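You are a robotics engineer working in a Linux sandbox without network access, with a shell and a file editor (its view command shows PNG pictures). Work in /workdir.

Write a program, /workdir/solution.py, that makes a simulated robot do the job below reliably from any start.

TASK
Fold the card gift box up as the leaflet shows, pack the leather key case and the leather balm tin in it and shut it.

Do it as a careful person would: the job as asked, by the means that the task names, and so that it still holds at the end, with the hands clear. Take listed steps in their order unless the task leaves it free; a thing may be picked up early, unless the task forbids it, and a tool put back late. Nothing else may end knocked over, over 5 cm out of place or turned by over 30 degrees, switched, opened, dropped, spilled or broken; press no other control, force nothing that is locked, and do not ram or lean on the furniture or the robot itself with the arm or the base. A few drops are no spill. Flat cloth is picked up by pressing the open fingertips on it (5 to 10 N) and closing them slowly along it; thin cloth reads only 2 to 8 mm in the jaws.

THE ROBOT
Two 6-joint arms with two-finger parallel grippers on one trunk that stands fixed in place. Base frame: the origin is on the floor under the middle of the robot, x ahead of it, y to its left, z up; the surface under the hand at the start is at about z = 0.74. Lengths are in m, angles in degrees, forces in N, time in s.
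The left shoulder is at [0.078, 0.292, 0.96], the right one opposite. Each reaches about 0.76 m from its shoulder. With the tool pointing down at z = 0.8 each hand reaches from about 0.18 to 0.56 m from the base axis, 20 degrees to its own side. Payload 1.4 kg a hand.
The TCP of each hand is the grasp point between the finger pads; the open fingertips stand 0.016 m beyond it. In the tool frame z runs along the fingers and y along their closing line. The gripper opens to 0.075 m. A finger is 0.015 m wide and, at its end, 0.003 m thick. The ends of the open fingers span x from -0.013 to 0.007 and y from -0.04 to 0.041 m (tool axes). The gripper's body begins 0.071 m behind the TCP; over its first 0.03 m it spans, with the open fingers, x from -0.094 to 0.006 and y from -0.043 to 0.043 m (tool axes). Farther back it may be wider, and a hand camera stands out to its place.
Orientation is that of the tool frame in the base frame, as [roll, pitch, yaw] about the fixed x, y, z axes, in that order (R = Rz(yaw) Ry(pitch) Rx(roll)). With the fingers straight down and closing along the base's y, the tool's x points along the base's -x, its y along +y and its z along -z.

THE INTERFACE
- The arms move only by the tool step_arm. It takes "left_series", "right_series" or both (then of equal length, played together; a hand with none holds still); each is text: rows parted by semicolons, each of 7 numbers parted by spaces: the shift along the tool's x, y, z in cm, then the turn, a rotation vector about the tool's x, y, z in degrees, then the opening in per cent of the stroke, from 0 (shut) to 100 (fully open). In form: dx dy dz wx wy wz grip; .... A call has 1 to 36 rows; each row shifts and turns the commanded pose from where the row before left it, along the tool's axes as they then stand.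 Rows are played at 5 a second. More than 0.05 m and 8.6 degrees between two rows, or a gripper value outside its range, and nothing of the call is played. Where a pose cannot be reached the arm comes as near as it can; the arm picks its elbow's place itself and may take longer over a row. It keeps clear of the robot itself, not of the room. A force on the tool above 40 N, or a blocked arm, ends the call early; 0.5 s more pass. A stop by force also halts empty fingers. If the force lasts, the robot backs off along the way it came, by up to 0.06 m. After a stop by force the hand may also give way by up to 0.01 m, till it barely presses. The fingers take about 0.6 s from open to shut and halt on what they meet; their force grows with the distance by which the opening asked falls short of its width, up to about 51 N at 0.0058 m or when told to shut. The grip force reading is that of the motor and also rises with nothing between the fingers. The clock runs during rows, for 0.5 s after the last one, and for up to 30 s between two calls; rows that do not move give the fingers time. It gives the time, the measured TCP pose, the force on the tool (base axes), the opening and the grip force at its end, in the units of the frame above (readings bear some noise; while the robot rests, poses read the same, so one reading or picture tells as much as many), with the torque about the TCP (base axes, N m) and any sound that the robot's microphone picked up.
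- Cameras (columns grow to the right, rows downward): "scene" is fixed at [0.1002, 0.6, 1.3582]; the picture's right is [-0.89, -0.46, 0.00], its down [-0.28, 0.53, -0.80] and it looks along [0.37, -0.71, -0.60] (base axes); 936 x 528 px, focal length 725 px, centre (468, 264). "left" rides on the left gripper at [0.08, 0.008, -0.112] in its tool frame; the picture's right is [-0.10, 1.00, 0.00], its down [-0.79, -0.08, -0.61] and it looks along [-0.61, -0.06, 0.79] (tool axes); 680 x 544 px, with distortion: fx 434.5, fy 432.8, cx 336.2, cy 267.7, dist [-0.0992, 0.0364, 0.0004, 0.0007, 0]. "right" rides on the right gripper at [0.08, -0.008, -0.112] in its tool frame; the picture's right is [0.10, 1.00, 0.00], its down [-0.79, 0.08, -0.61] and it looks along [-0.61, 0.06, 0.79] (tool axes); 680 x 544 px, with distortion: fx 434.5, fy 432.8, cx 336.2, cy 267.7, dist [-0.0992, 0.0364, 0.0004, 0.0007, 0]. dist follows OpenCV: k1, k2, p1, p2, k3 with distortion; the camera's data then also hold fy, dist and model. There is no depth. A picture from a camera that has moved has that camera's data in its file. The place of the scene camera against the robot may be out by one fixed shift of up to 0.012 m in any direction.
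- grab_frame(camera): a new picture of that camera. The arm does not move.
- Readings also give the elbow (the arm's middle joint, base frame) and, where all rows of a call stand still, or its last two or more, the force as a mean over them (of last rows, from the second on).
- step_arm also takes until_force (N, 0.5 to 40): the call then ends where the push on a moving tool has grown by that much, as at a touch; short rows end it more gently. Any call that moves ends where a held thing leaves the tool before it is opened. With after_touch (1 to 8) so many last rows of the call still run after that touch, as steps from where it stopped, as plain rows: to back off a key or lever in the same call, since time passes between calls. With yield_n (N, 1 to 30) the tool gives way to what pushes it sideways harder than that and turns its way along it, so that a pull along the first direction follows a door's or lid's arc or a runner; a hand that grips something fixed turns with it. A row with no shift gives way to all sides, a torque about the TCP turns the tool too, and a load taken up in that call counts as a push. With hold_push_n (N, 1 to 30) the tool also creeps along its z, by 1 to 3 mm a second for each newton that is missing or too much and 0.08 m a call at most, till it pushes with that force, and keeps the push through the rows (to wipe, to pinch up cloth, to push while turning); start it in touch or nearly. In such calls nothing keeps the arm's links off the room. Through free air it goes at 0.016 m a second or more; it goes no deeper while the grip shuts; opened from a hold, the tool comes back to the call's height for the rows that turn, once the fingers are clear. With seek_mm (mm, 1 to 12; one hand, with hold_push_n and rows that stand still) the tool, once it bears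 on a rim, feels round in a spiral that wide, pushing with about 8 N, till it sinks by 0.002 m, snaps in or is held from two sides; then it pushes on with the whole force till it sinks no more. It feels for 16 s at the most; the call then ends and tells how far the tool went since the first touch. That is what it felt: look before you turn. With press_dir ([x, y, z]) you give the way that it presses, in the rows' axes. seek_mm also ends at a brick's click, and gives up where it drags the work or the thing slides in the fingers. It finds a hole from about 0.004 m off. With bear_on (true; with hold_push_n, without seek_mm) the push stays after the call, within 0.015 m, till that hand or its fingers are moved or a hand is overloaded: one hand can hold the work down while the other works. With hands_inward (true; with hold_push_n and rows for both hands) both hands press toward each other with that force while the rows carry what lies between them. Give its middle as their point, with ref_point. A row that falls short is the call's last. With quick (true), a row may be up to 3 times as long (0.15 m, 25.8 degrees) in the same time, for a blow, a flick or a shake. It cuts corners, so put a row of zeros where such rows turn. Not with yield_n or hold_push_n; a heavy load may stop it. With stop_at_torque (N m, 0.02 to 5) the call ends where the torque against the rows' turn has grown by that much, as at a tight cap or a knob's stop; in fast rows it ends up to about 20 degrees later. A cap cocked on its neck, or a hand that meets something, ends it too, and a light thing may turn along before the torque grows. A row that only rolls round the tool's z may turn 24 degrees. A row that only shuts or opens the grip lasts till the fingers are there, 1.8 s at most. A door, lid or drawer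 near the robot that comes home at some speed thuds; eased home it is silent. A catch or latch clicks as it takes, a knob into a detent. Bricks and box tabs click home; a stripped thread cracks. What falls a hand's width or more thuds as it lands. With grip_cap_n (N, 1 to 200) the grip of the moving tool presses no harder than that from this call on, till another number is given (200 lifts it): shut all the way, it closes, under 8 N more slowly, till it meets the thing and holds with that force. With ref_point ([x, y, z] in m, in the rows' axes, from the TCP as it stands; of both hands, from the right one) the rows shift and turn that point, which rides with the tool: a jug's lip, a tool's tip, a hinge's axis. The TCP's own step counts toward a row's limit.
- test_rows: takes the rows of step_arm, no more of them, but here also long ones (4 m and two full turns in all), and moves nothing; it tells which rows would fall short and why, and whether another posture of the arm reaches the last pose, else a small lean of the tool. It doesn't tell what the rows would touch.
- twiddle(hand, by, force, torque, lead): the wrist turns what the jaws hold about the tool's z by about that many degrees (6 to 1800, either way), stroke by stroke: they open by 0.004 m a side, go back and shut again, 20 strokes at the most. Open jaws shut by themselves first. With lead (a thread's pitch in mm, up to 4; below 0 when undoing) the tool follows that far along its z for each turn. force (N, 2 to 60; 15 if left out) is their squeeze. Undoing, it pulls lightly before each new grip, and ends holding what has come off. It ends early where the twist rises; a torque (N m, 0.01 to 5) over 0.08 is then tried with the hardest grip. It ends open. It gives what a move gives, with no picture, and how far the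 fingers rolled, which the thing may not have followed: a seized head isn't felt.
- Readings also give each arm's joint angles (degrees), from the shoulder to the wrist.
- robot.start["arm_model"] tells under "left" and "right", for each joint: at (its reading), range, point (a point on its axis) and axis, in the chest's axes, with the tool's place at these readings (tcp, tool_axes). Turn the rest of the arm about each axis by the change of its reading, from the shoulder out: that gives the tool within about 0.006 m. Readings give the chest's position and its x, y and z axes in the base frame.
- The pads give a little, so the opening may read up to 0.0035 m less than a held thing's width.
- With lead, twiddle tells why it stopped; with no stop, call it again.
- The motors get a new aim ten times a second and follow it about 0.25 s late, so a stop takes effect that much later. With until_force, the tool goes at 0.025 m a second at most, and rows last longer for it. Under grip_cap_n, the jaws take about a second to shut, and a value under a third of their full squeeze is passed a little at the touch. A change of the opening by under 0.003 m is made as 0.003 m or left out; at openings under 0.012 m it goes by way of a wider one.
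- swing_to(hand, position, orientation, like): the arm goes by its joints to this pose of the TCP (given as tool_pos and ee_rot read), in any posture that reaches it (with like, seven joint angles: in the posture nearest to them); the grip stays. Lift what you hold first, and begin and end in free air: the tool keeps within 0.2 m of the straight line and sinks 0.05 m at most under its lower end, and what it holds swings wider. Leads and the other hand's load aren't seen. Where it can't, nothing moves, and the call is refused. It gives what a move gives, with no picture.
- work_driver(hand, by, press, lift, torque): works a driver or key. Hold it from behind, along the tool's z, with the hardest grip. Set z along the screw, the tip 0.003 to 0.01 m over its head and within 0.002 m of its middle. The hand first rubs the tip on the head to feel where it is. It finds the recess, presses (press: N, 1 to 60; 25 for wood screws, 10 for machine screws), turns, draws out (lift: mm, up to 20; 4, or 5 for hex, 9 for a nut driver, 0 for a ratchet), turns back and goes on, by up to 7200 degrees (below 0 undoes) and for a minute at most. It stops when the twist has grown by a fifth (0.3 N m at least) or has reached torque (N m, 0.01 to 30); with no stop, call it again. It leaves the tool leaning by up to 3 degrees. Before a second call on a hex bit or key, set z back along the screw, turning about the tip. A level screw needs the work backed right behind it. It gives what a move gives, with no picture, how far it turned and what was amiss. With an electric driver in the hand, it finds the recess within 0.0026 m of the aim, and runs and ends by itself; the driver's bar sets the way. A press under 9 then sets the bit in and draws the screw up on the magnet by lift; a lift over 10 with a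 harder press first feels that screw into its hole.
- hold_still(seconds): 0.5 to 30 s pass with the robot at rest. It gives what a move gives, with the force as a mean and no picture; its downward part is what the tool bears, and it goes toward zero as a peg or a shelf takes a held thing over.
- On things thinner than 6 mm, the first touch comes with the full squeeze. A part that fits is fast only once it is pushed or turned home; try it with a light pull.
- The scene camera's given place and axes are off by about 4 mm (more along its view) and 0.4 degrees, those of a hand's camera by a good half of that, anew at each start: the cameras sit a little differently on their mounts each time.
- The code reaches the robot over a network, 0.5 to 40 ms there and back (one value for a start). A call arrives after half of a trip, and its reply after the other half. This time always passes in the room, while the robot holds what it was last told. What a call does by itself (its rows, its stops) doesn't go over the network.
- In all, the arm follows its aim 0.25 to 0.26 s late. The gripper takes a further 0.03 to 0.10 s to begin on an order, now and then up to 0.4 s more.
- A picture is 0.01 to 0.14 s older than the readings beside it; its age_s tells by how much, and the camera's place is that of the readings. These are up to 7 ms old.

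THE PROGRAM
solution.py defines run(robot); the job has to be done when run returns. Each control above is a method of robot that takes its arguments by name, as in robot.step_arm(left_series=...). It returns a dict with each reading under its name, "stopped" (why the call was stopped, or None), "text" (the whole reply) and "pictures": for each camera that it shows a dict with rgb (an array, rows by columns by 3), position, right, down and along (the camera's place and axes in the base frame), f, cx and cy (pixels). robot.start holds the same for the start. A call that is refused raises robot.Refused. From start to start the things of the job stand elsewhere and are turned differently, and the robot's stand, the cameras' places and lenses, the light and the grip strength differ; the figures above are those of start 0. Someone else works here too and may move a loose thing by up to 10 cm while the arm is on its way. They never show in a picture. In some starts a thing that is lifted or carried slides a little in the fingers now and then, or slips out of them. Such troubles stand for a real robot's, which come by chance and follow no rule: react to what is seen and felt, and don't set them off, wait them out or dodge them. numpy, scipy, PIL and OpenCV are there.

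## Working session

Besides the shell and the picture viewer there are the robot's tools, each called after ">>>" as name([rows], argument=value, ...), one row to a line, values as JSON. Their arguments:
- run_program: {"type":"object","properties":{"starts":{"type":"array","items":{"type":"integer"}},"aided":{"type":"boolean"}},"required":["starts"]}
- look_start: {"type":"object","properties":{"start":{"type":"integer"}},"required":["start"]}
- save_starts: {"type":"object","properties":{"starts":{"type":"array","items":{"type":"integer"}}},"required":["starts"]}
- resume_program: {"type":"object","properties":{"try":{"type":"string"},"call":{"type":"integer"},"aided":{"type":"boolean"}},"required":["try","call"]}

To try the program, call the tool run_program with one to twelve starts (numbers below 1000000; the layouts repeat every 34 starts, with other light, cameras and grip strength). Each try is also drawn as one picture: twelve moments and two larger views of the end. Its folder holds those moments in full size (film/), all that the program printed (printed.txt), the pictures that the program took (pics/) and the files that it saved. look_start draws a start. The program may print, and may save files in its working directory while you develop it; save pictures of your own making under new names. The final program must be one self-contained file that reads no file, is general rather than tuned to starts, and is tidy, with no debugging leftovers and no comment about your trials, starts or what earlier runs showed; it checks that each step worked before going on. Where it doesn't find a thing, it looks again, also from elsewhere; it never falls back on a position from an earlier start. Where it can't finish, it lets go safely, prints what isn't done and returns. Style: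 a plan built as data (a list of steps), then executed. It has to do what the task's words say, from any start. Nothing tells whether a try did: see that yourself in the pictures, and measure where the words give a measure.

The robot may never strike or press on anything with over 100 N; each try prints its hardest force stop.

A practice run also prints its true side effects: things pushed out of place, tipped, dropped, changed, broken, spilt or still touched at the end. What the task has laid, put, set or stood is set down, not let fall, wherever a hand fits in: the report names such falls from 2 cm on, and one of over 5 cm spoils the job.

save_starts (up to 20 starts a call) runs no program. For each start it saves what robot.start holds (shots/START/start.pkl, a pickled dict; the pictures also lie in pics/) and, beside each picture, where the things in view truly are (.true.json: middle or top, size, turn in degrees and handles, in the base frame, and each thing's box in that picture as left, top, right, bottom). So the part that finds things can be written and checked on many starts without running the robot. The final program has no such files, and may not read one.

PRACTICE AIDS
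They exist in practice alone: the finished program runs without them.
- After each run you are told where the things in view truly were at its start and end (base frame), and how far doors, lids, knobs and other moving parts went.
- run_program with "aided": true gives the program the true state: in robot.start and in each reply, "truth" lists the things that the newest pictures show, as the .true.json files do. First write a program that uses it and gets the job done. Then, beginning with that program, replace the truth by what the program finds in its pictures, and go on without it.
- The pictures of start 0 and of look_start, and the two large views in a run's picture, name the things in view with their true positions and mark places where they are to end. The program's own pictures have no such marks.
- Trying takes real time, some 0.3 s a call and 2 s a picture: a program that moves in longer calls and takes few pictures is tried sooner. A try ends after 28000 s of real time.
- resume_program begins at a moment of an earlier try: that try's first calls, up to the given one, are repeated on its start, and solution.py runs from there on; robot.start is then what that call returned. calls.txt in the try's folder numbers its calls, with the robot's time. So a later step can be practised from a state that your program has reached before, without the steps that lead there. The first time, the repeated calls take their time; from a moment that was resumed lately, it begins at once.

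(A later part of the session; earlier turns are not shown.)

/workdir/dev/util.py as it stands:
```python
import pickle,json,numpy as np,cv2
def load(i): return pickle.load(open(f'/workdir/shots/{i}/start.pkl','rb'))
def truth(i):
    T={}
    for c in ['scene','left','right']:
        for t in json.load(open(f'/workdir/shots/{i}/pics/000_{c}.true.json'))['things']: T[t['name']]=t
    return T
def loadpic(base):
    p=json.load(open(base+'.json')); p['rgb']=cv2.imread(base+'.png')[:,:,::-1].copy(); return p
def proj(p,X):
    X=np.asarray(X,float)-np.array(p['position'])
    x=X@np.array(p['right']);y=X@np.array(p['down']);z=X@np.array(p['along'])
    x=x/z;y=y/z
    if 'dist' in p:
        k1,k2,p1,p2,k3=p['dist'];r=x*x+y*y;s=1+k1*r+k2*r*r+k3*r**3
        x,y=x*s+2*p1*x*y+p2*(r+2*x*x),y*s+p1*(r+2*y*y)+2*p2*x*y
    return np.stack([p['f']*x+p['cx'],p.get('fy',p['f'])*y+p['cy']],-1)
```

```bash
cd /workdir; cat src/f_job.py src/g_fold.py
```

```text
# ---------------------------------------------------------------- the workplace

PLATE = (np.array([-100, -470, 780]), np.array([130, 470, 880]))      # under the robot's shoulders
LEAFLET_LEAN = 30.0
FAR_SEARCH, NEAR_SEARCH = (50, 40, 30, 20, 12, 8, 5, 3, 3), (20, 12, 8, 5, 3, 3)


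def fit_flaws(arms, sights, place):
    """Finds the arms' flaws and the blank's place from the hand cameras' fits to the flat blank."""
    def placed(x):
        return place @ shift(x[-3], x[-2]) @ turn(Z, x[-1])

    def misses(x):
        parts = []
        for arm, q, bend, camera, whiten in sights:
            flaws = x[15 * arms.index(arm):][:15]
            parts.append(whiten @ untwist(inv(placed(x) @ camera) @ arm.pose_at(q, bend, flaws) @ arm.mount(flaws)))
        return np.r_[np.ravel(parts), x / np.r_[np.tile(FLAW_SPREAD, len(arms)), PLACE_SPREAD]]

    x = np.zeros(15 * len(arms) + 3)
    miss = misses(x)
    slopes = np.array([(misses(step) - miss) / 1e-3 for step in np.eye(len(x)) * 1e-3]).T
    for round_ in range(6):
        weight = np.ones(len(miss)) if round_ < 2 else 1 / np.sqrt(1 + (miss / 2.5)**2)
        x = x - np.linalg.lstsq(slopes * weight[:, None], miss * weight, rcond=None)[0]
        miss = misses(x)
    for i, arm in enumerate(arms):
        arm.flaws = x[15 * i:][:15]
    return placed(x), np.sqrt(np.mean(miss[:-len(x)]**2))


PLACE_SPREAD = np.array([15, 15, 3.0])


def between_arms(left, right):
    """How much room is left between the arms, with the hands at these poses."""
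    clouds = []
    for side, T in (('left', left), ('right', right)):
        parts = arm_parts(side, T, 20)
        clouds.append([np.vstack(parts[:2]), np.vstack([filled(part) for part in parts[2:6]]),
                       np.vstack([filled(part) for part in parts[6:]])])
    needed = ((15, 20, 40), (20, 25, 45), (40, 45, 45))
    return min(cKDTree(ours).query(theirs)[0].min() - needed[i][k]
               for i, ours in enumerate(clouds[0]) for k, theirs in enumerate(clouds[1]))


class Bench:
    """The robot at its table, with what it knows of the things on it."""

    def __init__(self, robot):
        self.rig = Rig(robot)
        self.left, self.right = self.rig.left, self.rig.right
        self.box = None
        self.leaflet_x, self.table_x = None, None

    def other(self, arm):
        return self.right if arm is self.left else self.left

    def room(self, arm, T, gap=STROKE):
        """How much room, in mm or degrees, a pose leaves to the arm's limits, the robot, the table and the leaflet."""
        q, margin = arm.joints_for(T)
        if margin < 0:
            return margin
        parts = arm_parts(arm.side, T, gap)
        points = np.vstack([filled(part) for part in parts[2:6]] + parts[:2] + parts[7:])
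        read = carry(link_poses(arm.side, q)[-1] @ inv(T), points)
        plate = norm(np.maximum(np.maximum(PLATE[0] - read, read - PLATE[1]), 0), axis=1).min() - 34
        off = read - shoulder(arm.side)
        plate = min(plate, np.hypot(norm(off[:, :2], axis=1), np.maximum(off[:, 2] - 40, 0) * 1.5).min() - 85)
        leaflet = ((self.leaflet_x - points[:, 0]) * cos(LEAFLET_LEAN)
                   + (points[:, 2] - TABLE) * sin(LEAFLET_LEAN)).min() - 10
        return min(2 * margin, plate, leaflet, np.vstack(parts[2:])[:, 2].min() - TABLE - 6)

    def choose(self, arm, options, poses_for, beside=(), enough=12.0):
        """The first option whose poses leave enough room, else the one that leaves the most.

        beside lists poses that the other hand takes meanwhile.
        """
        best, most = None, -np.inf
        for option in options:
            least = np.inf
            for T in poses_for(option):
                least = min(least, self.room(arm, T))
                for U in beside:
                    if least > most:
                        least = min(least, between_arms(*((T, U) if arm is self.left else (U, T))))
                if least <= most:
                    break
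            if least > most:
                best, most = option, least
            if most >= enough:
                break
        if most < 0:
            raise Failure('the %s hand cannot reach there' % arm.side)
        return best

    def park(self, *arms):
        self.rig.play(*[self.travel(arm, hand_pose((230, 450 * SIGN[arm.side], 950), 180 + 40 * SIGN[arm.side]))
                        for arm in arms])

    def over(self, arm, T, height):
        """The pose lifted to a height above the table, and drawn in or out as far as the reach asks."""
        rise = max(TABLE + height - T[2, 3], 0)
        inward = unit((shoulder(arm.side) - T[:3, 3]) * (1, 1, 0))
        poses = [pose(rise * (Z + share * inward)) @ T for share in (0, 0.15, -0.15, 0.3, -0.3, 0.5)]
        return max(poses, key=lambda U: min(self.room(arm, U), 10))

    def travel(self, arm, T, gap=None):
        """A way that rises, swings over what stands on the table and comes down on T."""
        way, height = Way(arm), max(100, self.box.corners()[:, 2].max() - TABLE + 35) if self.box else 150
        way.to(self.over(arm, way.last.pose, height), push=(0, 0, 0))
        return way.swing(self.over(arm, T, height), gap).to(T)

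    def view(self, arm):
        view = View(self.rig.picture(arm.side), arm.pose @ arm.mount())
        own = hand_parts(arm.side, arm.gap)[:3] + [block((9,), (-62, 62), (-105, -80))]
        view.hide([carry(arm.pose, part) for part in own], 12)
        other = self.other(arm)
        view.hide(arm_parts(other.side, other.pose, other.gap), 15)
        return view

    def survey_poses(self, arm, count=8):
        """Poses as unlike as can be from which the hand's camera sees the blank."""
        rng, middle, found = np.random.default_rng(1), carry(self.box.place, (0, 30, 0)), []
        home = bearing(*(shoulder(arm.side) - middle)[:2])
        for _ in range(1500):
            T = hand_pose((0, 0, 0), home + rng.uniform(-110, 110), rng.uniform(-30, 35), rng.uniform(-35, 35))
            sight = carry(T, (0, 0, 0)) + T[:3, :3] @ (-0.4, 0, 0.92)
            if sight[2] > -0.55:
                continue
            T = shift(z=TABLE + rng.uniform(85, 140)) @ T
            eye = (T @ lens_mount(arm.side))[:3, 3]
            spot = eye + sight * (TABLE - eye[2]) / sight[2]
            T = shift(*(middle - spot)[:2] + rng.uniform(-60, 60, 2)) @ T
            if self.room(arm, T) > 25:
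                found.append(T)
            if len(found) == 50:
                break
        if len(found) < count:
            raise Failure('the %s hand cannot look at the blank' % arm.side)
        joints = np.array([arm.joints_for(T)[0] for T in found])
        scaled, picks = joints / joints.std(0), [int(joints[:, 5].argmin())]
        while len(picks) < count:
            picks.append(int(norm(scaled[:, None] - scaled[picks], axis=2).min(1).argmax()))
        return [found[i] for i in sorted(picks, key=lambda i: joints[i, 5])]

    def calibrate(self):
        """Looks at the flat blank from many sides, to learn where the hands truly are."""
        sights, model_doubt = [], np.diag([0.5] * 3 + [0.1] * 3)**2
        for arm in (self.left, self.right):
            pictures = []
            for T in self.survey_poses(arm):
                self.rig.play(Way(arm).swing(T, STROKE).wait(2))
                view = self.view(arm)
                pictures.append(view.rgb)
                fit = fit_box(view, self.box, (0.01, 0.01), (15, 5), {}, FAR_SEARCH)
                if fit.share > 0.7:
                    whiten = inv(np.linalg.cholesky(fit.scatter[3:9, 3:9] + model_doubt))
                    sights.append((arm, arm.q, arm.bend, inv(self.box.place) @ fit.camera, whiten))
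            view.rgb = np.percentile(pictures, 85, axis=0)
            lens = lens_offset(view, arm.side, arm.gap)
            arm.lens = np.zeros(3) if lens is None else lens
            self.park(arm)
        place, self.calibration_miss = fit_flaws([self.left, self.right], sights, self.box.place)
        self.box = Box(place)
        for arm in (self.left, self.right):
            arm.aim = arm.aim._replace(pose=arm.pose_at(arm.goal))

    def look(self, arm, creases=None, spread=(8, 3)):
        """Finds the box, and the named creases within their spreads, in a hand's picture."""
        fit = fit_box(self.view(arm), self.box, spread, (0.7, 0.2), creases or {}, FAR_SEARCH[2:])
        self.box = fit.box
        return fit


# ---------------------------------------------------------------- how a hand meets the card

KEPT = 0.595            # a crease keeps this share of the angle at which it is held
SQUEEZE = 200           # the grip cap that sets no limit
THINGS = {'key case': (100.0, 48.0, 20.0), 'balm tin': (52.0, 52.0, 21.0)}
FOLD_TOP = np.array([0, -62.0, 52.6])       # the top of the double front wall


def length_of(name):
    """How far a panel stands out from its crease."""
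    return ((np.array(PANELS[name].outline) - PANELS[name].hinge) @ PANELS[name].out).max()


def steps(start, end, step):
    return np.linspace(start, end, int(abs(end - start) / step) + 2)[1:]


def ways_across(dips, alongs=(0,)):
    """Ways to set the fingers across a crease: the hand's heading and dip, and the place along the crease."""
    return [(heading, dip, along) for dip in dips for along in alongs for heading in (0, 180)]


def at_crease(frame, how, roll, out, up):
    """The hand with its fingers across a crease, rolled about it; up counts from the card's top."""
    heading, dip, along = how
    return (frame @ shift(along, out, up + CARD / 2 + 5 * sin(abs(dip))) @ turn(X, roll)
            @ hand_pose((0, 0, 0), heading, dip))


def by_faces(frame, how, angle, grip=25.0):
    """The hand that holds a panel by its faces, with the fingertips at grip from the crease."""
    heading, dip, along = how
    return frame @ turn(X, angle - 90) @ hand_pose((along, 0, grip), heading, dip)


def by_wall(box, name, how):
    """The hand that holds a side or the double front wall from above."""
    if name == 'front':
        return by_faces(box.crease(name) @ shift(y=-3.5), how, 90, 16)
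    return by_faces(box.crease(name), how, box.angles[name], 30)


def bending(frame, how, angle, grip, length):
    """Pose and gap of the hand that bends a panel over; far over, the fingers part and the upper one presses on."""
    lean = min(angle - 90, 50)
    gap = CARD + (length - grip + 5) * sin(angle - 90 - lean)
    T = frame @ turn(X, angle) @ shift(how[2], grip, -CARD / 2) @ turn(X, lean - angle) @ shift(y=-gap / 2)
    return T @ hand_pose((0, 0, 0), *how[:2]), gap if angle > 140 else 0.0


def by_top_edge(box, name, how, angle, lift=0.0):
    """The hand that holds an upright ear from above."""
    heading, dip = how[:2]
    frame = box.crease(name)
    up = np.sign(frame[2, 0])
    return frame @ turn(X, angle) @ shift(up * (4 + lift), 40) @ turn(Y, 90 * up) @ hand_pose((0, 0, 0), 90 + heading, dip)


def standing(point, how, lift=0.0):
    """The hand with its shut fingers standing on a point."""
    return hand_pose(point + (lift + 5 * sin(abs(how[1]))) * Z, *how)


def lifting(box, name, how, angle, off=0.0):
    """The hand whose shut fingers lift the front or back wall from below, near the end of what hangs on it."""
    reach, off = {'front': 93.5, 'back': 195}[name], off + 18 * sin(max(50 - angle, 0))
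    return at_crease(box.crease(name), how, -50, reach * cos(angle) + (off + 3) * sin(angle) + 3 * cos(angle),
                     max(reach * sin(angle) - off * cos(angle) - CARD, -1))


def rolling(box, how, front, over, off=0.0):
    """Pose, gap and push of the hand whose upper finger raises the front wall and rolls its upper part over.

    The lower finger then backs the front wall from outside.
    """
    frame = box.crease('front')
    panel = box.bent({'front': front, 'top': over / 2, 'inner': over / 2}).panels()['inner']
    touch = (0, -np.interp(over, (20, 90, 115, 150), (160, 156, 159, 171)),
             -CARD / 2 - off - 18 * sin(max(50 - front - over, 0)))
    _, out, up = carry(inv(frame) @ panel, touch)
    lean = np.interp(front + over, (20, 90, 150, 180, 210, 240), (50, 40, 38, 26, 14, 0))
    out, up = out + np.interp(over, (60, 120), (3, 0)), up - CARD / 2
    gap = np.clip((np.interp(over, (60, 90), (8, 2)) - out) / cos(lean), 0, 50) if over > 60 else 45.0
    T = at_crease(frame, how, -lean, out + gap / 2 * cos(lean), up - gap / 2 * sin(lean))
    push = panel[:3, 2] * np.interp(over, (15, 40), (2, 6))
    return T, gap, push * (1, 1, 0) * np.interp(over, (70, 100), (1, 0)) + Z * min(push[2], np.interp(over, (90, 120), (9, -2)))


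def behind_wall(box, how, off=0.0):
    """The hand whose shut fingers push the back wall from outside, just under the lid."""
    wall = box.panels()['back']
    lean = np.interp(90 - np.degrees(np.arcsin(np.clip(wall[2, 2], -1, 1))), (50, 90), (62, 35))
    return (pose(carry(wall, (how[2], 104, -CARD / 2 - 2.5 - off))) @ turn(Z, yaw_of(box.place)) @ turn(X, -lean)
            @ hand_pose((0, 0, 0), *how[:2]))


def on_lid(box, how, swung, off=0.0):
    """The hand whose shut fingers push the lid from behind, when it has swung so far from flat."""
    lid = box.bent({'back': min(swung, 90), 'lid': max(swung - 90, 0)}).panels()['lid']
    _, out, up = carry(inv(box.crease('back')) @ lid, (0, 192, -CARD - off))
    return at_crease(box.crease('back'), how, -np.interp(swung, (50, 90, 150, 180), (58, 45, 32, 28)), out, up - CARD / 2)


def over_front(box, how, inward=0.0, above=0.0):
    """The hand that leans out over the front wall, its shut fingers on or over the wall's top."""
    return at_crease(box.crease('front'), how, -35, -4.5 - inward, FOLD_TOP[2] + above)


def bases_between(start, goal):
    """The poses of the base on the way from one lie of the box to another."""
    middle, crease = (0, 50, 0), np.array([0, 66.5, -CARD / 2])
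    spin, tilt = wrap(yaw_of(goal.place) - yaw_of(start.place)), goal.tilt - start.tilt
    run = carry(goal.place, middle) - carry(start.place, middle)
    return [pose(run * share) @ turn(Z, spin * share, carry(start.place, middle)) @ start.place
            @ turn(X, -start.tilt - tilt * share, crease)
            for share in steps(0, 1, 1 / max(norm(run) / 18, abs(spin) / 5, abs(tilt) / 5, 2))]


# ---------------------------------------------------------------- the job

class Job(Bench):

    def stances(self, arm, point, dips=(0, 12, 24, 36)):
        home = bearing(*(shoulder(arm.side) - point)[:2])
        return [(home + by, dip) for dip in dips for by in (0, 30, -30, 60, -60, 90, -90)]

    def carry_box(self, arm, goal):
        """Slides and tips the box, which the hand holds, till it lies as goal does."""
        way, held = Way(arm), inv(self.box.panels()['base']) @ arm.aim.pose
        for base in bases_between(self.box, goal):
            way.add(base @ held, push=-1.5 * Z if goal.tilt == self.box.tilt else 0 * Z)
        self.rig.play(way.wait(2))
        self.box = goal
        note('carried', arm)

    def take_wall(self, arm, name, how):
        T = by_wall(self.box, name, how)
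        self.rig.play(self.travel(arm, T @ shift(z=-60), 50).to(T, step=14).to(gap=0, rows=4), grip_cap_n=SQUEEZE)
        note('took wall', arm)

    def let_go(self, arm, back=60.0):
        self.rig.play(Way(arm).to(push=0 * Z, rows=2).wait(3, 45).to(arm.aim.pose @ shift(z=-back)).wait(1, STROKE))

    def move_box(self, goal, walls=('side+', 'side-')):
        """Takes the box by an upright wall and slides it to goal."""
        def poses(option):
            return [by_wall(box, option[0], option[1]) for box in (self.box, goal)]

        options = [(wall, how) for how in ways_across((0, 12, -12, 24)) for wall in walls]
        for arm in (self.left, self.right):
            try:
                option = self.choose(arm, options, poses, enough=25)
                break
            except Failure:
                continue
        self.park(self.other(arm))
        self.take_wall(arm, *option)
        self.carry_box(arm, goal)
        self.let_go(arm)

    def hold(self, arm, spots, beside, force=16.0, dips=(0, 12, 24, 36)):
        """Pins the card to the table with a fingertip, clear of the poses that the other hand will take."""
        options = [(*carry(self.box.place, (*spot, CARD / 2)), *how) for spot in spots
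                   for how in self.stances(arm, carry(self.box.place, (*spot, 0)), dips)]
        chosen = self.choose(arm, options, lambda option: [standing(np.array(option[:3]), option[3:])], beside)
        point, how = np.array(chosen[:3]), chosen[3:]
        self.rig.play(self.travel(arm, standing(point, how, 8), 0))
        self.rig.settle(arm, within=2)
        self.rig.play(Way(arm).to(standing(point, how), rows=2).to(push=-force * Z, rows=3))
        note('holding', arm)

    def crease_grip(self, arm, name, peak, goal=None):
        frame, length = self.box.crease(name), length_of(name)
        later = (goal or self.box).crease(name)

        def poses(how):
            return [at_crease(frame, how, 0, length - 33, 0), at_crease(frame, how, 40, 15, 18),
                    by_faces(frame, how, 90), by_faces(later, how, 90), bending(later, how, peak, 25, length)[0]]

        alongs = (0, 25, -25) if name.startswith('side') else (0,) if name.startswith('wing') else (0, 30, -30)
        return self.choose(arm, ways_across((10, 0, 20, -10, 30, -20), alongs), poses)

    def prise(self, arm, name, how):
        """Pins the parent with one finger and rolls the panel's edge up with the other, so that it stays raised."""
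        frame, length = self.box.crease(name), length_of(name)
        down, inward, span = -frame[:3, 2], -frame[:3, 1], length * cos(self.box.angles[name])

        def rolled(roll, gap, back, lift=0.0):
            T = at_crease(frame, how, roll, -back + (gap / 2 + 1) * cos(roll), (gap / 2 + 1) * sin(roll) + lift)
            pinned = carry(frame, (how[2], -back + 12 * (roll < 0), 0)) - T[:3, 3]
            push = 26 * down + 2 * inward
            return T, np.r_[push, np.cross(pinned, push)]

        back = min(STROKE - 10 - span, 16)
        wide = back + span + 10
        self.rig.play(Way(arm).to(rolled(-2.3, wide, back, 25)[0], wide).to(rolled(-2.3, wide, back, 6)[0], step=8))
        self.rig.settle(arm)
        T, push = rolled(-2.3, wide, back)
        self.rig.play(Way(arm).to(T, step=4).to(push=push, rows=3).wait(2))
        T, push = rolled(-2.3, back + span, back)
        self.rig.play(Way(arm).to(T, 0, push, rows=3).wait(3), grip_cap_n=13)
        note('pinched', arm)
        back = np.clip(arm.gap - span, 1, 22)
        for r0, r1 in ((-2.3, 10), (10, 20), (20, 30), (30, 40)):
            way = Way(arm)
            for roll in steps(r0, r1, 5.5):
                gap = back * cos(roll) + np.sqrt(length**2 - (back * sin(roll))**2)
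                T, push = rolled(roll, gap, back)
                way.add(T, 0, push)
            self.rig.play(way.wait(1), carry_on=True)
            self.view(arm)
            note('roll%d' % r1, arm)
        self.rig.rest(2)
        way = Way(arm).wait(1, min(arm.gap + 15, STROKE))
        for roll in steps(40, 0, 7):
            T, push = rolled(roll, length + 14, 1)
            way.add(T, length + 14, push * 0.6)
        self.rig.play(way.wait(1), grip_cap_n=SQUEEZE)
        self.view(arm)
        note('unrolled', arm)
        return self.stand_up(arm, name, how, 24.0)

    def stand_up(self, arm, name, how, angle):
        """With one finger in the crease, shuts the fingers on a raised panel, which stands it upright.

        Returns how far from the crease they then hold it.
        """
        frame, length = self.box.crease(name), length_of(name)
        depth, way = length * sin(angle), Way(arm)
        for bent in steps(angle - 5, 90, 6):
            climbed = max(length - depth / sin(min(bent, max(angle, 50))), 0)
            gap = (length - climbed) * cos(bent)
            way.add(at_crease(frame, how, 0, climbed * cos(bent) + gap / 2, climbed * sin(bent)), max(gap - 5, 0),
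                    -10 * frame[:3, 2])
        self.rig.play(way.to(gap=0, rows=2).to(push=-3 * frame[:3, 2], rows=2), carry_on=True)
        note('gripped', arm)
        if not 1.0 < arm.gap < 6.5:
            return None
        grip = np.clip(carry(inv(frame), arm.pose[:3, 3])[2], 6, length - 8)
        self.rig.play(Way(arm).to(by_faces(frame, how, 90, grip), rows=2))
        self.box.angles[name] = 90.0
        return grip

    def overbend(self, arm, name, how, grip, peak):
        """Holds a panel so far over that it springs back to where it is wanted."""
        frame, length, rest = self.box.crease(name), length_of(name), KEPT * peak
        way = Way(arm)
        for bent in steps(90, peak + 3, 6):
            way.add(*bending(frame, how, bent, grip, length), -6 * frame[:3, 2])
        self.rig.play(way.wait(2), carry_on=True)
        self.view(arm)
        note('bent', arm)
        self.rig.rest(5)
        way = Way(arm)
        for bent in steps(peak + 3, rest, 6):
            way.add(*bending(frame, how, bent, grip, length), -2 * frame[:3, 2])
        self.rig.play(way.wait(1).to(gap=40, push=(0, 0, 0), rows=3).to(by_faces(frame, how, rest, 85)), carry_on=True)
        self.box.angles[name] = rest
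        note('released', arm)

    def fold_up(self, arm, name, peak, goal=None):
        how = self.crease_grip(arm, name, peak, goal and self.box.at(goal))
        for _ in range(3):
            self.rig.play(self.travel(arm, at_crease(self.box.crease(name), how, 0, 15, 75), STROKE).wait(1),
                          grip_cap_n=SQUEEZE)
            self.look(arm, {name: 20})
            grip = self.prise(arm, name, how)
            if grip:
                break
        else:
            raise Failure('the %s does not come up' % name)
        if goal is not None:
            self.carry_box(arm, self.box.at(goal))
        self.overbend(arm, name, how, grip, peak)
        self.look(arm, {name: 15})

    def raise_wall(self, holder, lifted, arm, name, how, peak):
        """One hand lifts the box so that the other gets under a flat wall, then holds it down while that is raised."""
        down, outward = holder.aim.pose, self.box.crease(name)[:3, 1]
        T = lifting(self.box, name, how, 0)
        self.rig.play(Way(holder).to(lifted, push=0 * Z, step=15, swivel=4), self.travel(arm, pose(35 * outward + 8 * Z) @ T, 0))
        self.rig.settle(arm, within=1.5)
        self.view(arm)
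        note('lifted', holder, arm)
        self.rig.play(Way(arm).to(pose(28 * outward) @ T, push=-1 * Z, rows=2).to(T, step=8).wait(1))
        self.rig.play(Way(holder).to(down, step=12, swivel=3).to(push=-14 * Z, rows=3).wait(1))
        note('under', holder, arm)
        way = Way(arm)
        for angle in steps(8, peak + 7, 6):
            way.add(lifting(self.box, name, how, angle), push=0 * Z)
        self.rig.play(way.wait(1), carry_on=True)
        self.view(arm)
        note('raised', holder, arm)
        self.rig.rest(4)
        way, rest = Way(arm), 0.56 * peak
        for angle in steps(peak + 7, rest, 8):
            way.add(lifting(self.box, name, how, angle, 22 * (peak + 7 - angle) / (peak + 7 - rest)))
        self.rig.play(way.by(45 * outward))
        self.box.angles[name] = rest

    def raise_back(self, place, then):
        """One hand rocks the box forward, the other backs the wall while the box comes down again."""
        L, R, level = self.left, self.right, self.box.at(place)

        def rocked(share, back=None):
            tilt = turn(X, 50 * (1 - share), np.array([0, -68, -CARD / 2]))
            return level.at(place @ tilt).bent({'back': 92 * share if back is None else back})

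        rest = level.bent({'back': KEPT * 90})
        how = self.choose(R, ways_across((0, 10, -10, 20, -20)), lambda how: [
            behind_wall(rocked(0), how) @ shift(z=-190), behind_wall(rocked(0), how), behind_wall(rocked(1), how),
            behind_wall(rest, how), behind_wall(rest, how) @ shift(z=-160)])
        held = self.choose(L, ways_across((0, 12, -12, 24), (0, 30, -30)), lambda how: [
            by_wall(box, 'front', how) for box in (self.box, level, rocked(0), rest.at(then, 'back'))])
        self.take_wall(L, 'front', held)
        self.carry_box(L, level)
        ready = self.travel(R, behind_wall(rocked(0), how, 12) @ shift(z=-190), 0)
        way = Way(L)
        for share in steps(1, 0, 0.1):
            way.add(by_wall(rocked(share, 0), 'front', held), push=-2 * Z)
        self.rig.play(way, ready)
        self.view(R)
        note('rocked', L, R)
        self.rig.play(Way(R).to(behind_wall(rocked(0), how, 12)))
        self.rig.settle(L, R, within=2)
        self.view(R)
        note('under', L, R)
        for s0, s1 in ((0, 0.33), (0.33, 0.66), (0.66, 1)):
            holding, pushing = Way(L), Way(R)
            for share in steps(s0, s1, 0.07):
                box = rocked(share)
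                push = 6 * share * box.panels()['back'][:3, 2]
                holding.add(by_wall(box, 'front', held), push=-push - (2 + 6 * share) * Z)
                pushing.add(behind_wall(box, how), push=push)
            self.rig.play(holding.wait(1), pushing.wait(1), carry_on=True)
            self.view(L)
            note('raising', L, R)
        self.rig.rest(4)
        way = Way(R)
        for back in steps(90, rest.angles['back'], 7):
            way.add(behind_wall(rocked(1, back), how, (90 - back) / 4), push=0 * Z)
        self.rig.play(way.to(way.last.pose @ shift(z=-160)), Way(L).to(push=-2 * Z, rows=4))
        self.box = rest
        self.park(R)
        self.look(L, {'back': 15, 'lid': 8})
        self.carry_box(L, self.box.at(then, 'back'))
        self.let_go(L)

    def ear_grip(self, arm, name):
        def poses(how):
            return [by_top_edge(self.box, name, how, angle) for angle in (0, 50, 100, 155)]

        how = self.choose(arm, ways_across((0, 10, -10, 20, -20, 30)), poses)
        return how, poses(how)

    def turn_ear(self, arm, name, how, peak=152.0):
        angle, rest = self.box.angles[name], KEPT * peak
        self.rig.play(self.travel(arm, by_top_edge(self.box, name, how, angle, 45), 36))
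        self.rig.settle(arm)
        self.rig.play(Way(arm).to(by_top_edge(self.box, name, how, angle), step=12).to(gap=0, rows=4))
        note('ear', arm)
        way = Way(arm)
        for bent in steps(angle, peak, 8):
            way.add(by_top_edge(self.box, name, how, bent))
        self.rig.play(way.wait(2))
        note('turned', arm)
        self.rig.rest(5)
        way = Way(arm)
        for bent in steps(peak, rest, 8):
            way.add(by_top_edge(self.box, name, how, bent))
        self.rig.play(way.to(gap=30, rows=3).to(by_top_edge(self.box, name, how, rest, 70), step=15))
        self.box.angles[name] = rest
        note('released', arm)

    def thing_grips(self, name):
        yaw = yaw_of(self.things[name])
        askew = (0, 15, -15, 25, -25) if name == 'key case' else (0, 30, -30, 60, -60, 90)
        return [(yaw + flip + by, dip, roll) for dip in (0, 15, -15, 30, -25, 40) for roll in (0, 8, -8)
                for by in askew for flip in (0, 180)]

    def put_aside(self, name, goal):
        """Takes a thing between the fingers and slides it over the table."""
        arm, start = self.left, self.things[name]

        def at(place, how, lift=0.0):
            heading, dip, roll = how
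            return (pose(place[:3, 3]) @ turn(Z, wrap(yaw_of(place) - yaw_of(start)))
                    @ hand_pose((0, 0, 5 + 5 * sin(abs(dip)) + 35 * sin(abs(roll)) + lift), heading, dip, roll))

        how = self.choose(arm, self.thing_grips(name), lambda how: [at(start, how), at(goal, how)])
        self.rig.play(self.travel(arm, at(start, how, 35), STROKE))
        self.rig.settle(arm, within=1.5)
        self.rig.play(Way(arm).to(at(start, how), step=10).to(gap=0, rows=6), grip_cap_n=20)
        note('took', arm)
        self.rig.play(Way(arm).to(at(goal, how), step=20).wait(2))
        self.rig.play(Way(arm).to(gap=STROKE, rows=3).by(50 * Z), grip_cap_n=SQUEEZE)
        self.things[name] = goal
```

```bash
cd /workdir; cat src/z_dev.py; for f in x1 x3 x6 x7 x8 x9 x10 x13 x14; do echo "#### $f"; cat dev/$f.py; done
```

```text
# ================================================================ development only
import pickle, sys, os, time, traceback
np.set_printoptions(precision=1, suppress=True, linewidth=200)
LOG=open('log.txt','w')
def log(*a): print(*a,file=LOG,flush=True)
TRUE={'front':'front wall','top':'wall top','inner':'inner wall','back':'back wall','lid':'lid','flap':'lid flap'}
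for _k,_w in(('+','right'),('-','left')): TRUE.update({'side'+_k:_w+' side','front ear'+_k:_w+' front ear','back ear'+_k:_w+' back ear','wing'+_k:_w+' lid wing'})
SHORT={n:(''.join(w[0] for w in n.split())+n[-1] if ' ' in n else n[0]+n[-1] if n[-1] in '+-' else n[:2]) for n in TRUE}
class Spy:
    def __init__(s,robot):
        s.robot=robot;s.calls=0;s.truth={};s.start=robot.start;s.Refused=robot.Refused;s.take(robot.start);s.stamp=time.time();s.t=0
    def take(s,r):
        if 'truth' in r:
            s.fresh={t['name'].replace('card gift box ',''):t for t in r['truth']};s.truth.update(s.fresh)
        s.t=r.get('t',getattr(s,'t',0))
    def __getattr__(s,n):
        def f(**k):
            r=getattr(s.robot,n)(**k);s.calls+=1;s.take(r)
            if n=='step_arm':
                if r['stopped']: log('   STOP',s.calls,r['stopped'])
                for line in r['text'].split('\n'):
                    if any(w in line.lower() for w in('click','thud','sound','short','crack','left the')): log('   TEXT',s.calls,line[:200])
            return r
        return f
def true_box(spy):
    T=spy.truth;b=T['card gift box'];A={n:T[t]['now'] for n,t in TRUE.items() if t in T}
    if b['tilt']>25 and A.get('back',0)>20 and 'lid' in T and T['lid']['pivot'][2]<.748:
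        N=[n for n in('back','lid','flap','wing+','wing-') if TRUE[n] in spy.fresh] or['back','lid']
        P=np.array([T[TRUE[n]]['pivot'][:2] for n in N])*1000;Q=np.array([{'lid':(0,117.6),'wing+':(82,179.3),'wing-':(-82,179.3)}.get(n,PANELS[n].hinge) for n in N],float)
        ax=T[TRUE[N[0]]]['axis'];y0=bearing(*ax[:2])+{'wing+':90,'wing-':-90}.get(N[0],0);p,q=P-P.mean(0),Q-Q.mean(0)
        yaw=bearing((p*q).sum()+3000*cos(y0),(q[:,0]*p[:,1]-q[:,1]*p[:,0]).sum()+3000*sin(y0))
        return Box(box_at(*(P.mean(0)-turn(Z,yaw)[:2,:2]@Q.mean(0)),yaw),A,'back')
    P=[np.array(b['centre'][:2])*1000];Q=[(0,0)];ang=[b['yaw']]
    for n in('side+','side-','front','back'):
        t=spy.fresh.get(TRUE[n])
        if t: P.append(np.array(t['pivot'][:2])*1000);Q.append(PANELS[n].hinge)
    P,Q=np.array(P),np.array(Q,float);p,q=P-P.mean(0),Q-Q.mean(0)
    yaw=bearing((p*q).sum()+3000*cos(b['yaw']),(q[:,0]*p[:,1]-q[:,1]*p[:,0]).sum()+3000*sin(b['yaw']))
    c=P.mean(0)-turn(Z,yaw)[:2,:2]@Q.mean(0)
    return Box(box_at(*c,yaw),{n:T[t]['now'] for n,t in TRUE.items() if t in T})
def show(box,names=None): return '%.1f %.1f %.1f '%(*box.place[:2,3],yaw_of(box.place)%360)+' '.join('%s=%.0f'%(SHORT[n],a) for n,a in box.angles.items() if abs(a)>0.7 and(names is None or n in names))
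def note(tag,*arms):
    spy=JOB.rig.robot;t=true_box(spy) if spy.truth else JOB.box;B=inv(t.place);b=spy.truth.get('card gift box',{})
    log(' ',spy.calls,tag,*['%s tip%s aim%s F%s g%.1f/%.0f'%(a.side[0],carry(B,a.pose[:3,3]),carry(B,a.aim.pose[:3,3]),B[:3,:3]@a.force,a.gap,a.squeeze) for a in arms],'|',show(t),'tilt%s'%b['tilt'] if b.get('tilt') else '')
class Dev(Job):
    use_truth=True
    def view(self,arm):
        v=Job.view(self,arm);spy=self.rig.robot
        if spy.truth:
            os.makedirs('views',exist_ok=True);t=true_box(spy)
            pickle.dump(dict(view={k:x for k,x in v.__dict__.items() if k!='light'},true=(t.place,t.angles,t.resting),prior=(self.box.place,dict(self.box.angles),self.box.resting) if self.box else None,fresh=list(spy.fresh)),open('views/%03d.pkl'%spy.calls,'wb'))
        return v
    def look(self,arm,creases=None,**k):
        fit=Job.look(self,arm,creases,**k);spy=self.rig.robot
        log(' ',spy.calls,'look',arm.side[0],'%.2f'%fit.share,show(self.box,creases or()),*(['| true',show(true_box(spy),creases or())] if spy.truth else []))
        if self.use_truth: self.box=true_box(spy)
        return fit
    def choose(self,arm,options,poses_for,beside=(),quiet=False,**k):
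        o=Job.choose(self,arm,options,poses_for,beside,**k)
        if not quiet: log('   chose',arm.side[0],o if isinstance(o[0],str) else np.round(o,0),'room %.0f'%min(self.room(arm,T) for T in poses_for(o)),*['apart %.0f'%min(between_arms(*((T,U) if arm is self.left else(U,T))) for T in poses_for(o) for U in beside)][:1] if len(beside) else [])
        return o
    def true_things(self):
        T=self.rig.robot.truth;self.things={n:on_table(*np.array(T['leather '+n]['centre'][:2])*1000,T['leather '+n]['yaw']) for n in THINGS}
def save(tag):
    spy=JOB.rig.robot;JOB.rig.robot=None
    def plain(o):
        if isinstance(o,Arm): return('ARM',o.side)
        if isinstance(o,Box): return('BOX',o.place,o.angles,o.resting)
        return o
    d=dict(arms={s:dict(a.__dict__,aim=tuple(a.aim)) for s,a in JOB.rig.arms.items()},job={k:plain(v) for k,v in JOB.__dict__.items() if k!='rig'},calls=spy.calls,truth=spy.truth)
    pickle.dump(d,open('state_%d.pkl'%spy.calls,'wb'));JOB.rig.robot=spy;log('SAVED',tag,spy.calls,'t=%.0f'%spy.t)
def begin(robot,run_dir=None,call=None):
    global JOB
    spy=Spy(robot);JOB=Dev(spy)
    if run_dir:
        d=pickle.load(open('/workdir/runs/%s/state_%d.pkl'%(run_dir,call),'rb'))
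        for s,a in d['arms'].items(): JOB.rig.arms[s].__dict__.update(a,aim=Aim(*a['aim']))
        for k,v in d['job'].items():
            if isinstance(v,tuple) and len(v) and isinstance(v[0],str): v=JOB.rig.arms[v[1]] if v[0]=='ARM' else Box(*v[1:]) if v[0]=='BOX' else v
            setattr(JOB,k,v)
        spy.calls=d['calls'];spy.truth=d['truth']|spy.truth
        if 'fresh' not in spy.__dict__: spy.fresh={}
    return JOB
def run(robot):
    try: experiment(robot)
    except Exception: log(traceback.format_exc())
#### x1
def crease(j,arm,name,peak,goal=None):
    how=j.crease_grip(arm,name,peak+4,goal)
    for _ in range(4):
        j.rig.play(j.travel(arm,at_crease(j.box.crease(name),how,0,15,75),STROKE).wait(1),grip_cap_n=SQUEEZE);j.look(arm,{name:20})
        grip=j.prise(arm,name,how)
        if grip: break
    if goal is not None: j.carry_box(arm,goal)
    j.overbend(arm,name,how,grip,peak);j.look(arm,{name:15})
def ears(j,arm,kind,spots):
    G={n:j.ear_grip(arm,n) for n in(kind+'+',kind+'-')}
    j.rig.play(j.travel(arm,by_top_edge(j.box,kind+'+',G[kind+'+'][0],40,70),STROKE).wait(1));j.look(arm,{'side+':5,'side-':5},spread=(15,5))
    j.hold(j.other(arm),spots,[T for _,P in G.values() for T in P])
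    for n in G:
        j.turn_ear(arm,n,G[n][0]);j.rig.play(Way(arm).wait(2,STROKE));j.look(arm,{n:15,'side+':5,'side-':5})
def experiment(robot):
    j=begin(robot,'019_start9',37);L,R=j.left,j.right;j.table_x=250;j.true_things()
    j.put_aside('balm tin',on_table(360,380,yaw_of(j.things['balm tin'])));j.put_aside('key case',on_table(460,370,yaw_of(j.things['key case'])))
    j.park(L);save('aside')
    crease(j,R,'side+',146,box_at(400,-20,150));crease(j,R,'side-',146)
    save('sides')
    j.move_box(box_at(400,50,175));j.park(R)
    ears(j,L,'front ear',[(0,180),(0,225),(0,140)]);save('front ears')
    j.move_box(box_at(400,-50,190));j.park(L)
    ears(j,R,'back ear',[(0,-150),(0,-165)]);save('back ears')
#### x3
def pin(j,arm,spot,how,force):
    point=carry(j.box.place,(*spot,CARD/2));how=(yaw_of(j.box.place)+how[0],*how[1:])
    j.rig.play(j.travel(arm,standing(point,how)@shift(z=-75),0).to(standing(point,how,8),step=20))
    j.rig.settle(arm,within=2)
    j.rig.play(Way(arm).to(standing(point,how),rows=2).to(push=-force*Z,rows=3));note('holding',arm)
def experiment(robot):
    j=begin(robot,'023_start9',139);L,R=j.left,j.right
    j.rig.play(Way(L).to(push=0*Z,rows=2).by(70*Z));j.park(L)
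    goal=box_at(405,-30,180);g=lambda place,h:by_faces(Box(place).crease('side-'),h,j.box.angles['side-'],30)
    h=j.choose(R,[(hd,d,0) for d in(0,12,-12,24) for hd in(0,180)],lambda h:[g(j.box.place,h),g(goal,h),pose(50*Z)@g(goal,h)],[rolling(Box(goal),(180,0,50),75,10)[0]])
    T=g(j.box.place,h);j.rig.play(j.travel(R,T@shift(z=-40),50).to(T,step=14).to(gap=0,rows=4));j.carry_box(R,goal)
    how=j.choose(L,[(hd,d,50) for d in(0,10,20,-10) for hd in(180,0)],lambda how:[rolling(j.box,how,f,0)[0] for f in(0,40,75)])
    T=rolling(j.box,how,0,0)[0];out=-j.box.place[:3,1]
    j.rig.play(Way(R).by(50*Z,push=0*Z,step=15),j.travel(L,pose(25*out+8*Z)@T,0));j.rig.settle(L);note('lifted',L,R);j.view(L)
    j.rig.play(Way(L).to(pose(20*out)@T,push=-1*Z,rows=2).to(T,step=8).wait(1));note('under',L,R)
    j.rig.play(Way(R).by(-50*Z,step=12).to(push=-14*Z,rows=3).wait(1));note('down',L,R)
    for a0,a1 in((8,25),(25,50),(50,75)):
        w=Way(L)
        for a in steps(a0,a1,6): w.add(*rolling(j.box,how,a,10))
        j.rig.play(w.wait(1));note('raise',L,R)
    j.rig.rest(3)
    w=Way(L)
    for a in steps(75,40,8): w.add(rolling(j.box,how,a,0,(75-a)*.5)[0],push=0*Z)
    j.rig.play(w);note('released',L,R)
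    j.rig.play(Way(R).to(gap=40,push=0*Z,rows=3).to(R.aim.pose@shift(z=-60)).wait(1,STROKE))
    j.look(R,{'front':15})
    save('front raised')
    pin(j,R,(0,44),(90,42),26)
    how=j.choose(L,[(hd,d,0) for d in(10,0,20,-10) for hd in(180,0)],lambda how:[rolling(j.box,how,*a)[0] for a in((40,0),(90,0),(90,60),(90,120),(90,180))],[R.pose])
    f0=j.box.angles['front'];j.how=how
    j.rig.play(Way(L).to(*rolling(j.box,how,f0,0,18)[:2]).to(rolling(j.box,how,f0,0)[0],step=8));w=Way(L)
    for a in steps(f0,90,7): w.add(*rolling(j.box,how,a,5))
    j.rig.play(w.wait(1));note('pushed',L,R);o=5
    for o1 in(30,60,90,120,150,165,180):
        w=Way(L)
        for a in steps(o,o1,7): w.add(*rolling(j.box,how,90,a))
        j.rig.play(w.wait(1));note('roll%d'%o1,L);o=o1
    j.rig.play(Way(L).to(gap=0,rows=5));note('squeezed',L,R);save('squeezed')
    j.rig.play(Way(L).to(push=0*Z,rows=2).to(gap=40,rows=3).by(80*Z),Way(R).wait(5).to(push=0*Z,rows=3).to(R.aim.pose@shift(z=-80)));note('free',L,R)
    j.look(L,{'front':5,'top':5,'inner':5});save('front')
#### x6
def pin(j,arm,spot,how,force):
    point=carry(j.box.place,(*spot,CARD/2));how=(yaw_of(j.box.place)+how[0],*how[1:])
    j.rig.play(j.travel(arm,standing(point,how)@shift(z=-75),0).to(standing(point,how,8),step=20))
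    j.rig.settle(arm,within=2)
    j.rig.play(Way(arm).to(standing(point,how),rows=2).to(push=-force*Z,rows=3));note('holding',arm)
def experiment(robot):
    j=begin(robot,'029_start9',156);L,R=j.left,j.right
    pin(j,R,(0,44),(90,42),26)
    how=j.choose(L,[(hd,d,0) for d in(10,0,20,-10) for hd in(180,0)],lambda how:[rolling(j.box,how,*a)[0] for a in((40,0),(90,0),(90,60),(90,120),(90,150))],[R.pose])
    f0=j.box.angles['front'];j.how=how
    j.rig.play(Way(L).to(*rolling(j.box,how,f0,0,18)[:2]).to(rolling(j.box,how,f0,0)[0],step=8));w=Way(L)
    for a in steps(f0,90,7): w.add(*rolling(j.box,how,a,5))
    j.rig.play(w.wait(1));note('pushed',L,R);o=5
    for o1 in(90,120,135,150):
        w=Way(L)
        for a in steps(o,o1,6): w.add(*rolling(j.box,how,90,a))
        j.rig.play(w.wait(1),carry_on=True);note('roll%d'%o1,L,R);o=o1
    save('rolled');fr=j.box.crease('front')
    low=lambda gap:at_crease(fr,how,0,2-gap/2,3)
    j.rig.play(Way(L).to(low(36),36,-1*Z,rows=3).wait(1),carry_on=True);note('low',L,R)
    for g in(30,24,18,12,6,0):
        j.rig.play(Way(L).to(low(max(g,9)),g,rows=2).wait(1),carry_on=True);note('squeeze%d'%g,L)
    j.rig.rest(3);save('squeezed')
    j.rig.play(Way(L).to(push=0*Z,rows=2).to(gap=40,rows=3).by(90*Z),Way(R).wait(5).to(push=0*Z,rows=3).to(R.aim.pose@shift(z=-80)));note('free',L,R)
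    j.box=j.box.bent({'front':90,'top':90,'inner':90})
    j.look(L,{'front':5,'top':5,'inner':5});save('front')
#### x7
def experiment(robot):
    j=begin(robot,'030_start9',172);L,R=j.left,j.right;how=j.how
    fr=j.box.crease('front');low=lambda gap,up=3,al=0:at_crease(fr,(how[0],how[1],al),0,2-gap/2,up)
    j.rig.play(Way(L).to(low(9,10),0,-4*Z,rows=3).wait(2),carry_on=True,grip_cap_n=13);note('cap',L)
    for f in(14,20,25,30):
        j.rig.play(Way(L).to(low(9,0),push=-f*Z,rows=3).wait(2),carry_on=True);note('drag%d'%f,L)
    j.rig.play(Way(L).to(push=0*Z,rows=5).wait(2),carry_on=True,grip_cap_n=200);note('squeezed',L)
    j.rig.play(Way(L).wait(4,30),carry_on=True);note('gap30',L)
    j.rig.play(Way(L).by(70*Z,push=0*Z).wait(2,75));note('up',L);j.view(L)
    T=lambda up:at_crease(fr,(how[0],0,0),0,-4.5,54+up)
    j.rig.play(Way(L).to(T(12),0).wait(3));j.rig.settle(L)
    j.rig.play(Way(L).to(T(0),rows=3))
    for f in(12,28):
        j.rig.play(Way(L).to(push=-f*Z,rows=4).wait(2),carry_on=True);note('press%d'%f,L)
    j.rig.play(Way(L).to(push=0*Z,rows=4).by(40*Z));note('free',L,R)
    j.rig.play(Way(R).to(push=0*Z,rows=3).to(R.aim.pose@shift(z=-70)));note('free',L,R)
    j.box=j.box.bent({'front':90,'top':90,'inner':90});j.look(R,{'front':5,'top':5,'inner':5});save('front')
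#### x8
def lid_at(x,y,yaw): return box_at(x,y,yaw)@shift(y=-190)
def experiment(robot):
    j=begin(robot,'035_start9',191);L,R=j.left,j.right
    j.rig.play(Way(R).by(60*Z),Way(L).by(30*Z));j.park(R)
    j.raise_back(box_at(400,10,180),lid_at(390,-50,165))
    j.rig.play(Way(L).wait(1));j.look(L,{'back':15})
    save('tipped')
    assert j.box.resting=='back'
    j.park(L)
    j.fold_up(R,'wing+',158);save('wing+')
#### x9
def experiment(robot):
    j=begin(robot,'037_start9',240);L,R=j.left,j.right
    j.fold_up(R,'wing-',158);save('wing-')
    j.park(R)
    j.fold_up(L,'flap',150);save('flap')
    goal=j.box.at(box_at(400,20,180),'base')
    held=j.choose(L,ways_across((0,12,-12,24),(0,30,-30)),lambda how:[by_wall(j.box,'front',how)@shift(z=-60)]+[by_wall(b,'front',how) for b in(j.box,goal)])
    j.take_wall(L,'front',held);j.carry_box(L,goal);j.let_go(L);j.look(L,{'back':10,'lid':5});save('upright')
#### x10
def pack(j,name,spot):
    arm=j.left;start=j.things[name]
    at=lambda place,heading,dip,lift=0:hand_pose(place[:3,3]+(5+5*sin(abs(dip))+lift)*Z,heading,dip)
    goal=j.box.place@shift(*spot,CARD/2);yb=yaw_of(j.box.place)
    if name=='key case': opts=[(yaw_of(start)+a,yb+b,d) for d in(0,10,-10) for a in(0,180) for b in(90,270)]
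    else: opts=[(a,yb+b,d) for d in(0,10,-10) for a in(180,150,210,120,240) for b in(0,90,270)]
    o=j.choose(arm,opts,lambda o:[at(start,o[0],o[2]),at(goal,o[1],o[2]),at(goal,o[1],o[2],70)])
    j.rig.play(j.travel(arm,at(start,o[0],o[2],35),STROKE));j.rig.settle(arm,within=1.5)
    j.rig.play(Way(arm).to(at(start,o[0],o[2]),step=10).to(gap=0,rows=6),grip_cap_n=20);note('took',arm)
    j.rig.play(Way(arm).by(70*Z,step=20).swing(at(goal,o[1],o[2],70)));j.rig.settle(arm,within=1.5);j.view(arm)
    j.rig.play(Way(arm).to(at(goal,o[1],o[2],5),step=15).to(at(goal,o[1],o[2]),push=-2*Z,rows=3).wait(1));note('down',arm)
    j.rig.play(Way(arm).to(gap=arm.gap+10,push=0*Z,rows=4).by(85*Z,step=20),grip_cap_n=SQUEEZE);j.view(arm);note('up',arm)
    T=j.rig.robot.truth['leather '+name];log(name,carry(inv(j.box.place),np.array(T['centre'])*1000),T['yaw'])
def shutting(box,how,back,lid,off=0.0):
    """upper finger on the lid, lower one on the back wall"""
    fr=box.crease('back');P=box.bent({'back':back,'lid':lid}).panels()
    low=carry(inv(fr)@P['back'],(0,np.interp(lid,(0,90),(104,104)),-CARD/2-off))
    return low
def experiment(robot):
    j=begin(robot,'038_start9',296);L,R=j.left,j.right;j.true_things()
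    pack(j,'key case',(-36,3));pack(j,'balm tin',(30,3));save('packed')
    hl=j.choose(L,ways_across((0,10,-10,20)),lambda how:[over_front(j.box,how),over_front(j.box,how,0,40)])
    hr=j.choose(R,ways_across((0,10,-10,20)),lambda how:[on_lid(j.box,how,a) for a in(40,90,150,180)]+[on_lid(j.box,how,40,20)@shift(z=-100)]);j.hl,j.hr=hl,hr
    j.rig.play(j.travel(L,over_front(j.box,hl,0,10),0),j.travel(R,on_lid(j.box,hr,40,20)@shift(z=-100),0));j.rig.settle(L)
    j.rig.play(Way(L).to(over_front(j.box,hl),rows=2).to(push=-16*Z,rows=3),Way(R).to(on_lid(j.box,hr,40,20)));note('pinned',L,R)
    a0=40
    for a1 in(60,80,95,110,125,140,150):
        w=Way(R)
        for a in steps(a0,a1,7): w.add(on_lid(j.box,hr,a))
        j.rig.play(w.wait(1));j.view(L);note('swung%d'%a1,R);a0=a1
    save('swung')
#### x13
def experiment(robot):
    j=begin(robot,'038_start9',265);L,R=j.left,j.right
    j.park(R)
    j.fold_up(L,'flap',104)
    goal=j.box.at(box_at(400,20,180),'base')
    held=j.choose(L,ways_across((0,12,-12,24),(0,30,-30)),lambda how:[by_wall(j.box,'front',how)@shift(z=-60)]+[by_wall(b,'front',how) for b in(j.box,goal)])
    j.take_wall(L,'front',held);j.carry_box(L,goal);j.let_go(L);j.look(L,{'back':10,'lid':5});save('upright')
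    hl,hr=(180,0,0),(0,0,15)
    nrm=lambda a:j.box.bent({'back':min(a,90),'lid':max(a-90,0)}).panels()['lid'][:3,2]
    fr=j.box.crease('front');horn=lambda y,z,lean:at_crease(fr,hl,-lean,-66.5-y,z-1.5)
    j.rig.play(j.travel(L,horn(-62,64,45),0),j.travel(R,on_lid(j.box,hr,40,20)@shift(z=-100),0));j.rig.settle(L)
    j.rig.play(Way(L).to(horn(-62,54,45),rows=2).to(push=-16*Z,rows=3),Way(R).to(on_lid(j.box,hr,40,20)));note('pinned',L,R)
    w=Way(R)
    for a in steps(40,147,7): w.add(on_lid(j.box,hr,a),push=np.interp(a,(40,90,150),(0,1.5,2))*nrm(a))
    j.rig.play(w.wait(1));note('swung',L,R);save('swung')
    j.rig.play(Way(L).to(push=0*Z,rows=3).to(horn(-64,60,45)).to(horn(-105,62,30)).to(horn(-102,62,0)),Way(R).wait(5).to(on_lid(j.box,hr,153),push=2*nrm(153),rows=3));j.rig.settle(L);j.view(L);note('ready',L,R);save('ready')
    out=-j.box.place[:3,1]
    for y,lean,f in((-82,0,0.5),(-72,6,1.5),(-62,14,2),(-54,22,2.5)):
        j.rig.play(Way(L).to(horn(y,61,lean),push=-f*out,rows=3).wait(1),Way(R).to(push=(2+f*.5)*nrm(153),rows=3));note('horn%d'%y,L,R)
    j.view(L)
    j.rig.play(Way(R).to(on_lid(j.box,hr,163),rows=4).wait(1));note('lowered',L,R)
    j.rig.play(Way(L).to(horn(-75,64,30),push=0*Z,rows=3).to(horn(-130,110,30)));j.view(L);note('away',L,R);save('tucked')
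    for a1,f in((172,3),(180,4),(183,10)):
        j.rig.play(Way(R).to(on_lid(j.box,hr,a1),push=f*nrm(a1),rows=3).wait(2));note('press%d %d'%(a1,f),R)
    j.rig.rest(3);save('pressed')
    j.rig.play(Way(R).to(push=0*Z,rows=4).by(30*Z,step=6));note('off',R);j.view(L);note('off',R)
    j.rig.rest(20);j.view(L);note('later',R)
#### x14
def experiment(robot):
    j=begin(robot,'043_start9',302);L,R=j.left,j.right;j.box=true_box(j.rig.robot)
    hl,hr=(180,0,0),(0,0,15)
    nrm=lambda a:j.box.bent({'back':min(a,90),'lid':max(a-90,0)}).panels()['lid'][:3,2]
    horn=lambda y,z,lean:at_crease(j.box.crease('front'),hl,-lean,-66.5-y,z-1.5)
    j.rig.play(Way(R).to(on_lid(j.box,hr,153),push=-2*Z,rows=3).wait(1));note('low',L,R);j.rig.settle(R,within=2);note('settled',L,R)
    j.rig.play(Way(L).to(push=0*Z,rows=3).to(horn(-68,59,48)).to(horn(-105,60,30)).to(horn(-102,60,0)));j.rig.settle(L);j.look(L,{'lid':5,'flap':10});note('ready',L,R);save('ready')
    out=-j.box.place[:3,1]
    w=Way(L)
    for y,lean,f in((-82,0,0.5),(-72,6,1.5),(-62,13,2),(-54,20,2.5)): w.to(horn(y,60,lean),push=-f*out,rows=2)
    j.rig.play(w.wait(1),Way(R).to(push=-3*Z+1*out,rows=8));note('horn',L,R)
    j.rig.settle(L,within=2);note('horn',L,R)
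    j.rig.play(Way(R).to(on_lid(j.box,hr,165),push=-6*Z+1*out,rows=4).wait(1));note('lowered',L,R)
    j.rig.settle(R,within=4);note('lowered',L,R)
    j.rig.play(Way(L).to(horn(-75,64,30),push=0*Z,rows=3).to(horn(-130,110,30)),Way(R).to(push=-3*Z,rows=3));j.view(L);note('away',L,R);save('tucked')
    for a1,f in((172,3),(180,4),(183,10)):
        j.rig.play(Way(R).to(on_lid(j.box,hr,a1),push=-f*Z,rows=3).wait(2));note('press%d %d'%(a1,f),R)
    j.rig.rest(3);save('pressed')
    j.rig.play(Way(R).to(push=0*Z,rows=4).by(30*Z,step=6));note('off',R);j.view(L);note('off',R)
    j.rig.rest(20);j.view(L);note('later',R)
```

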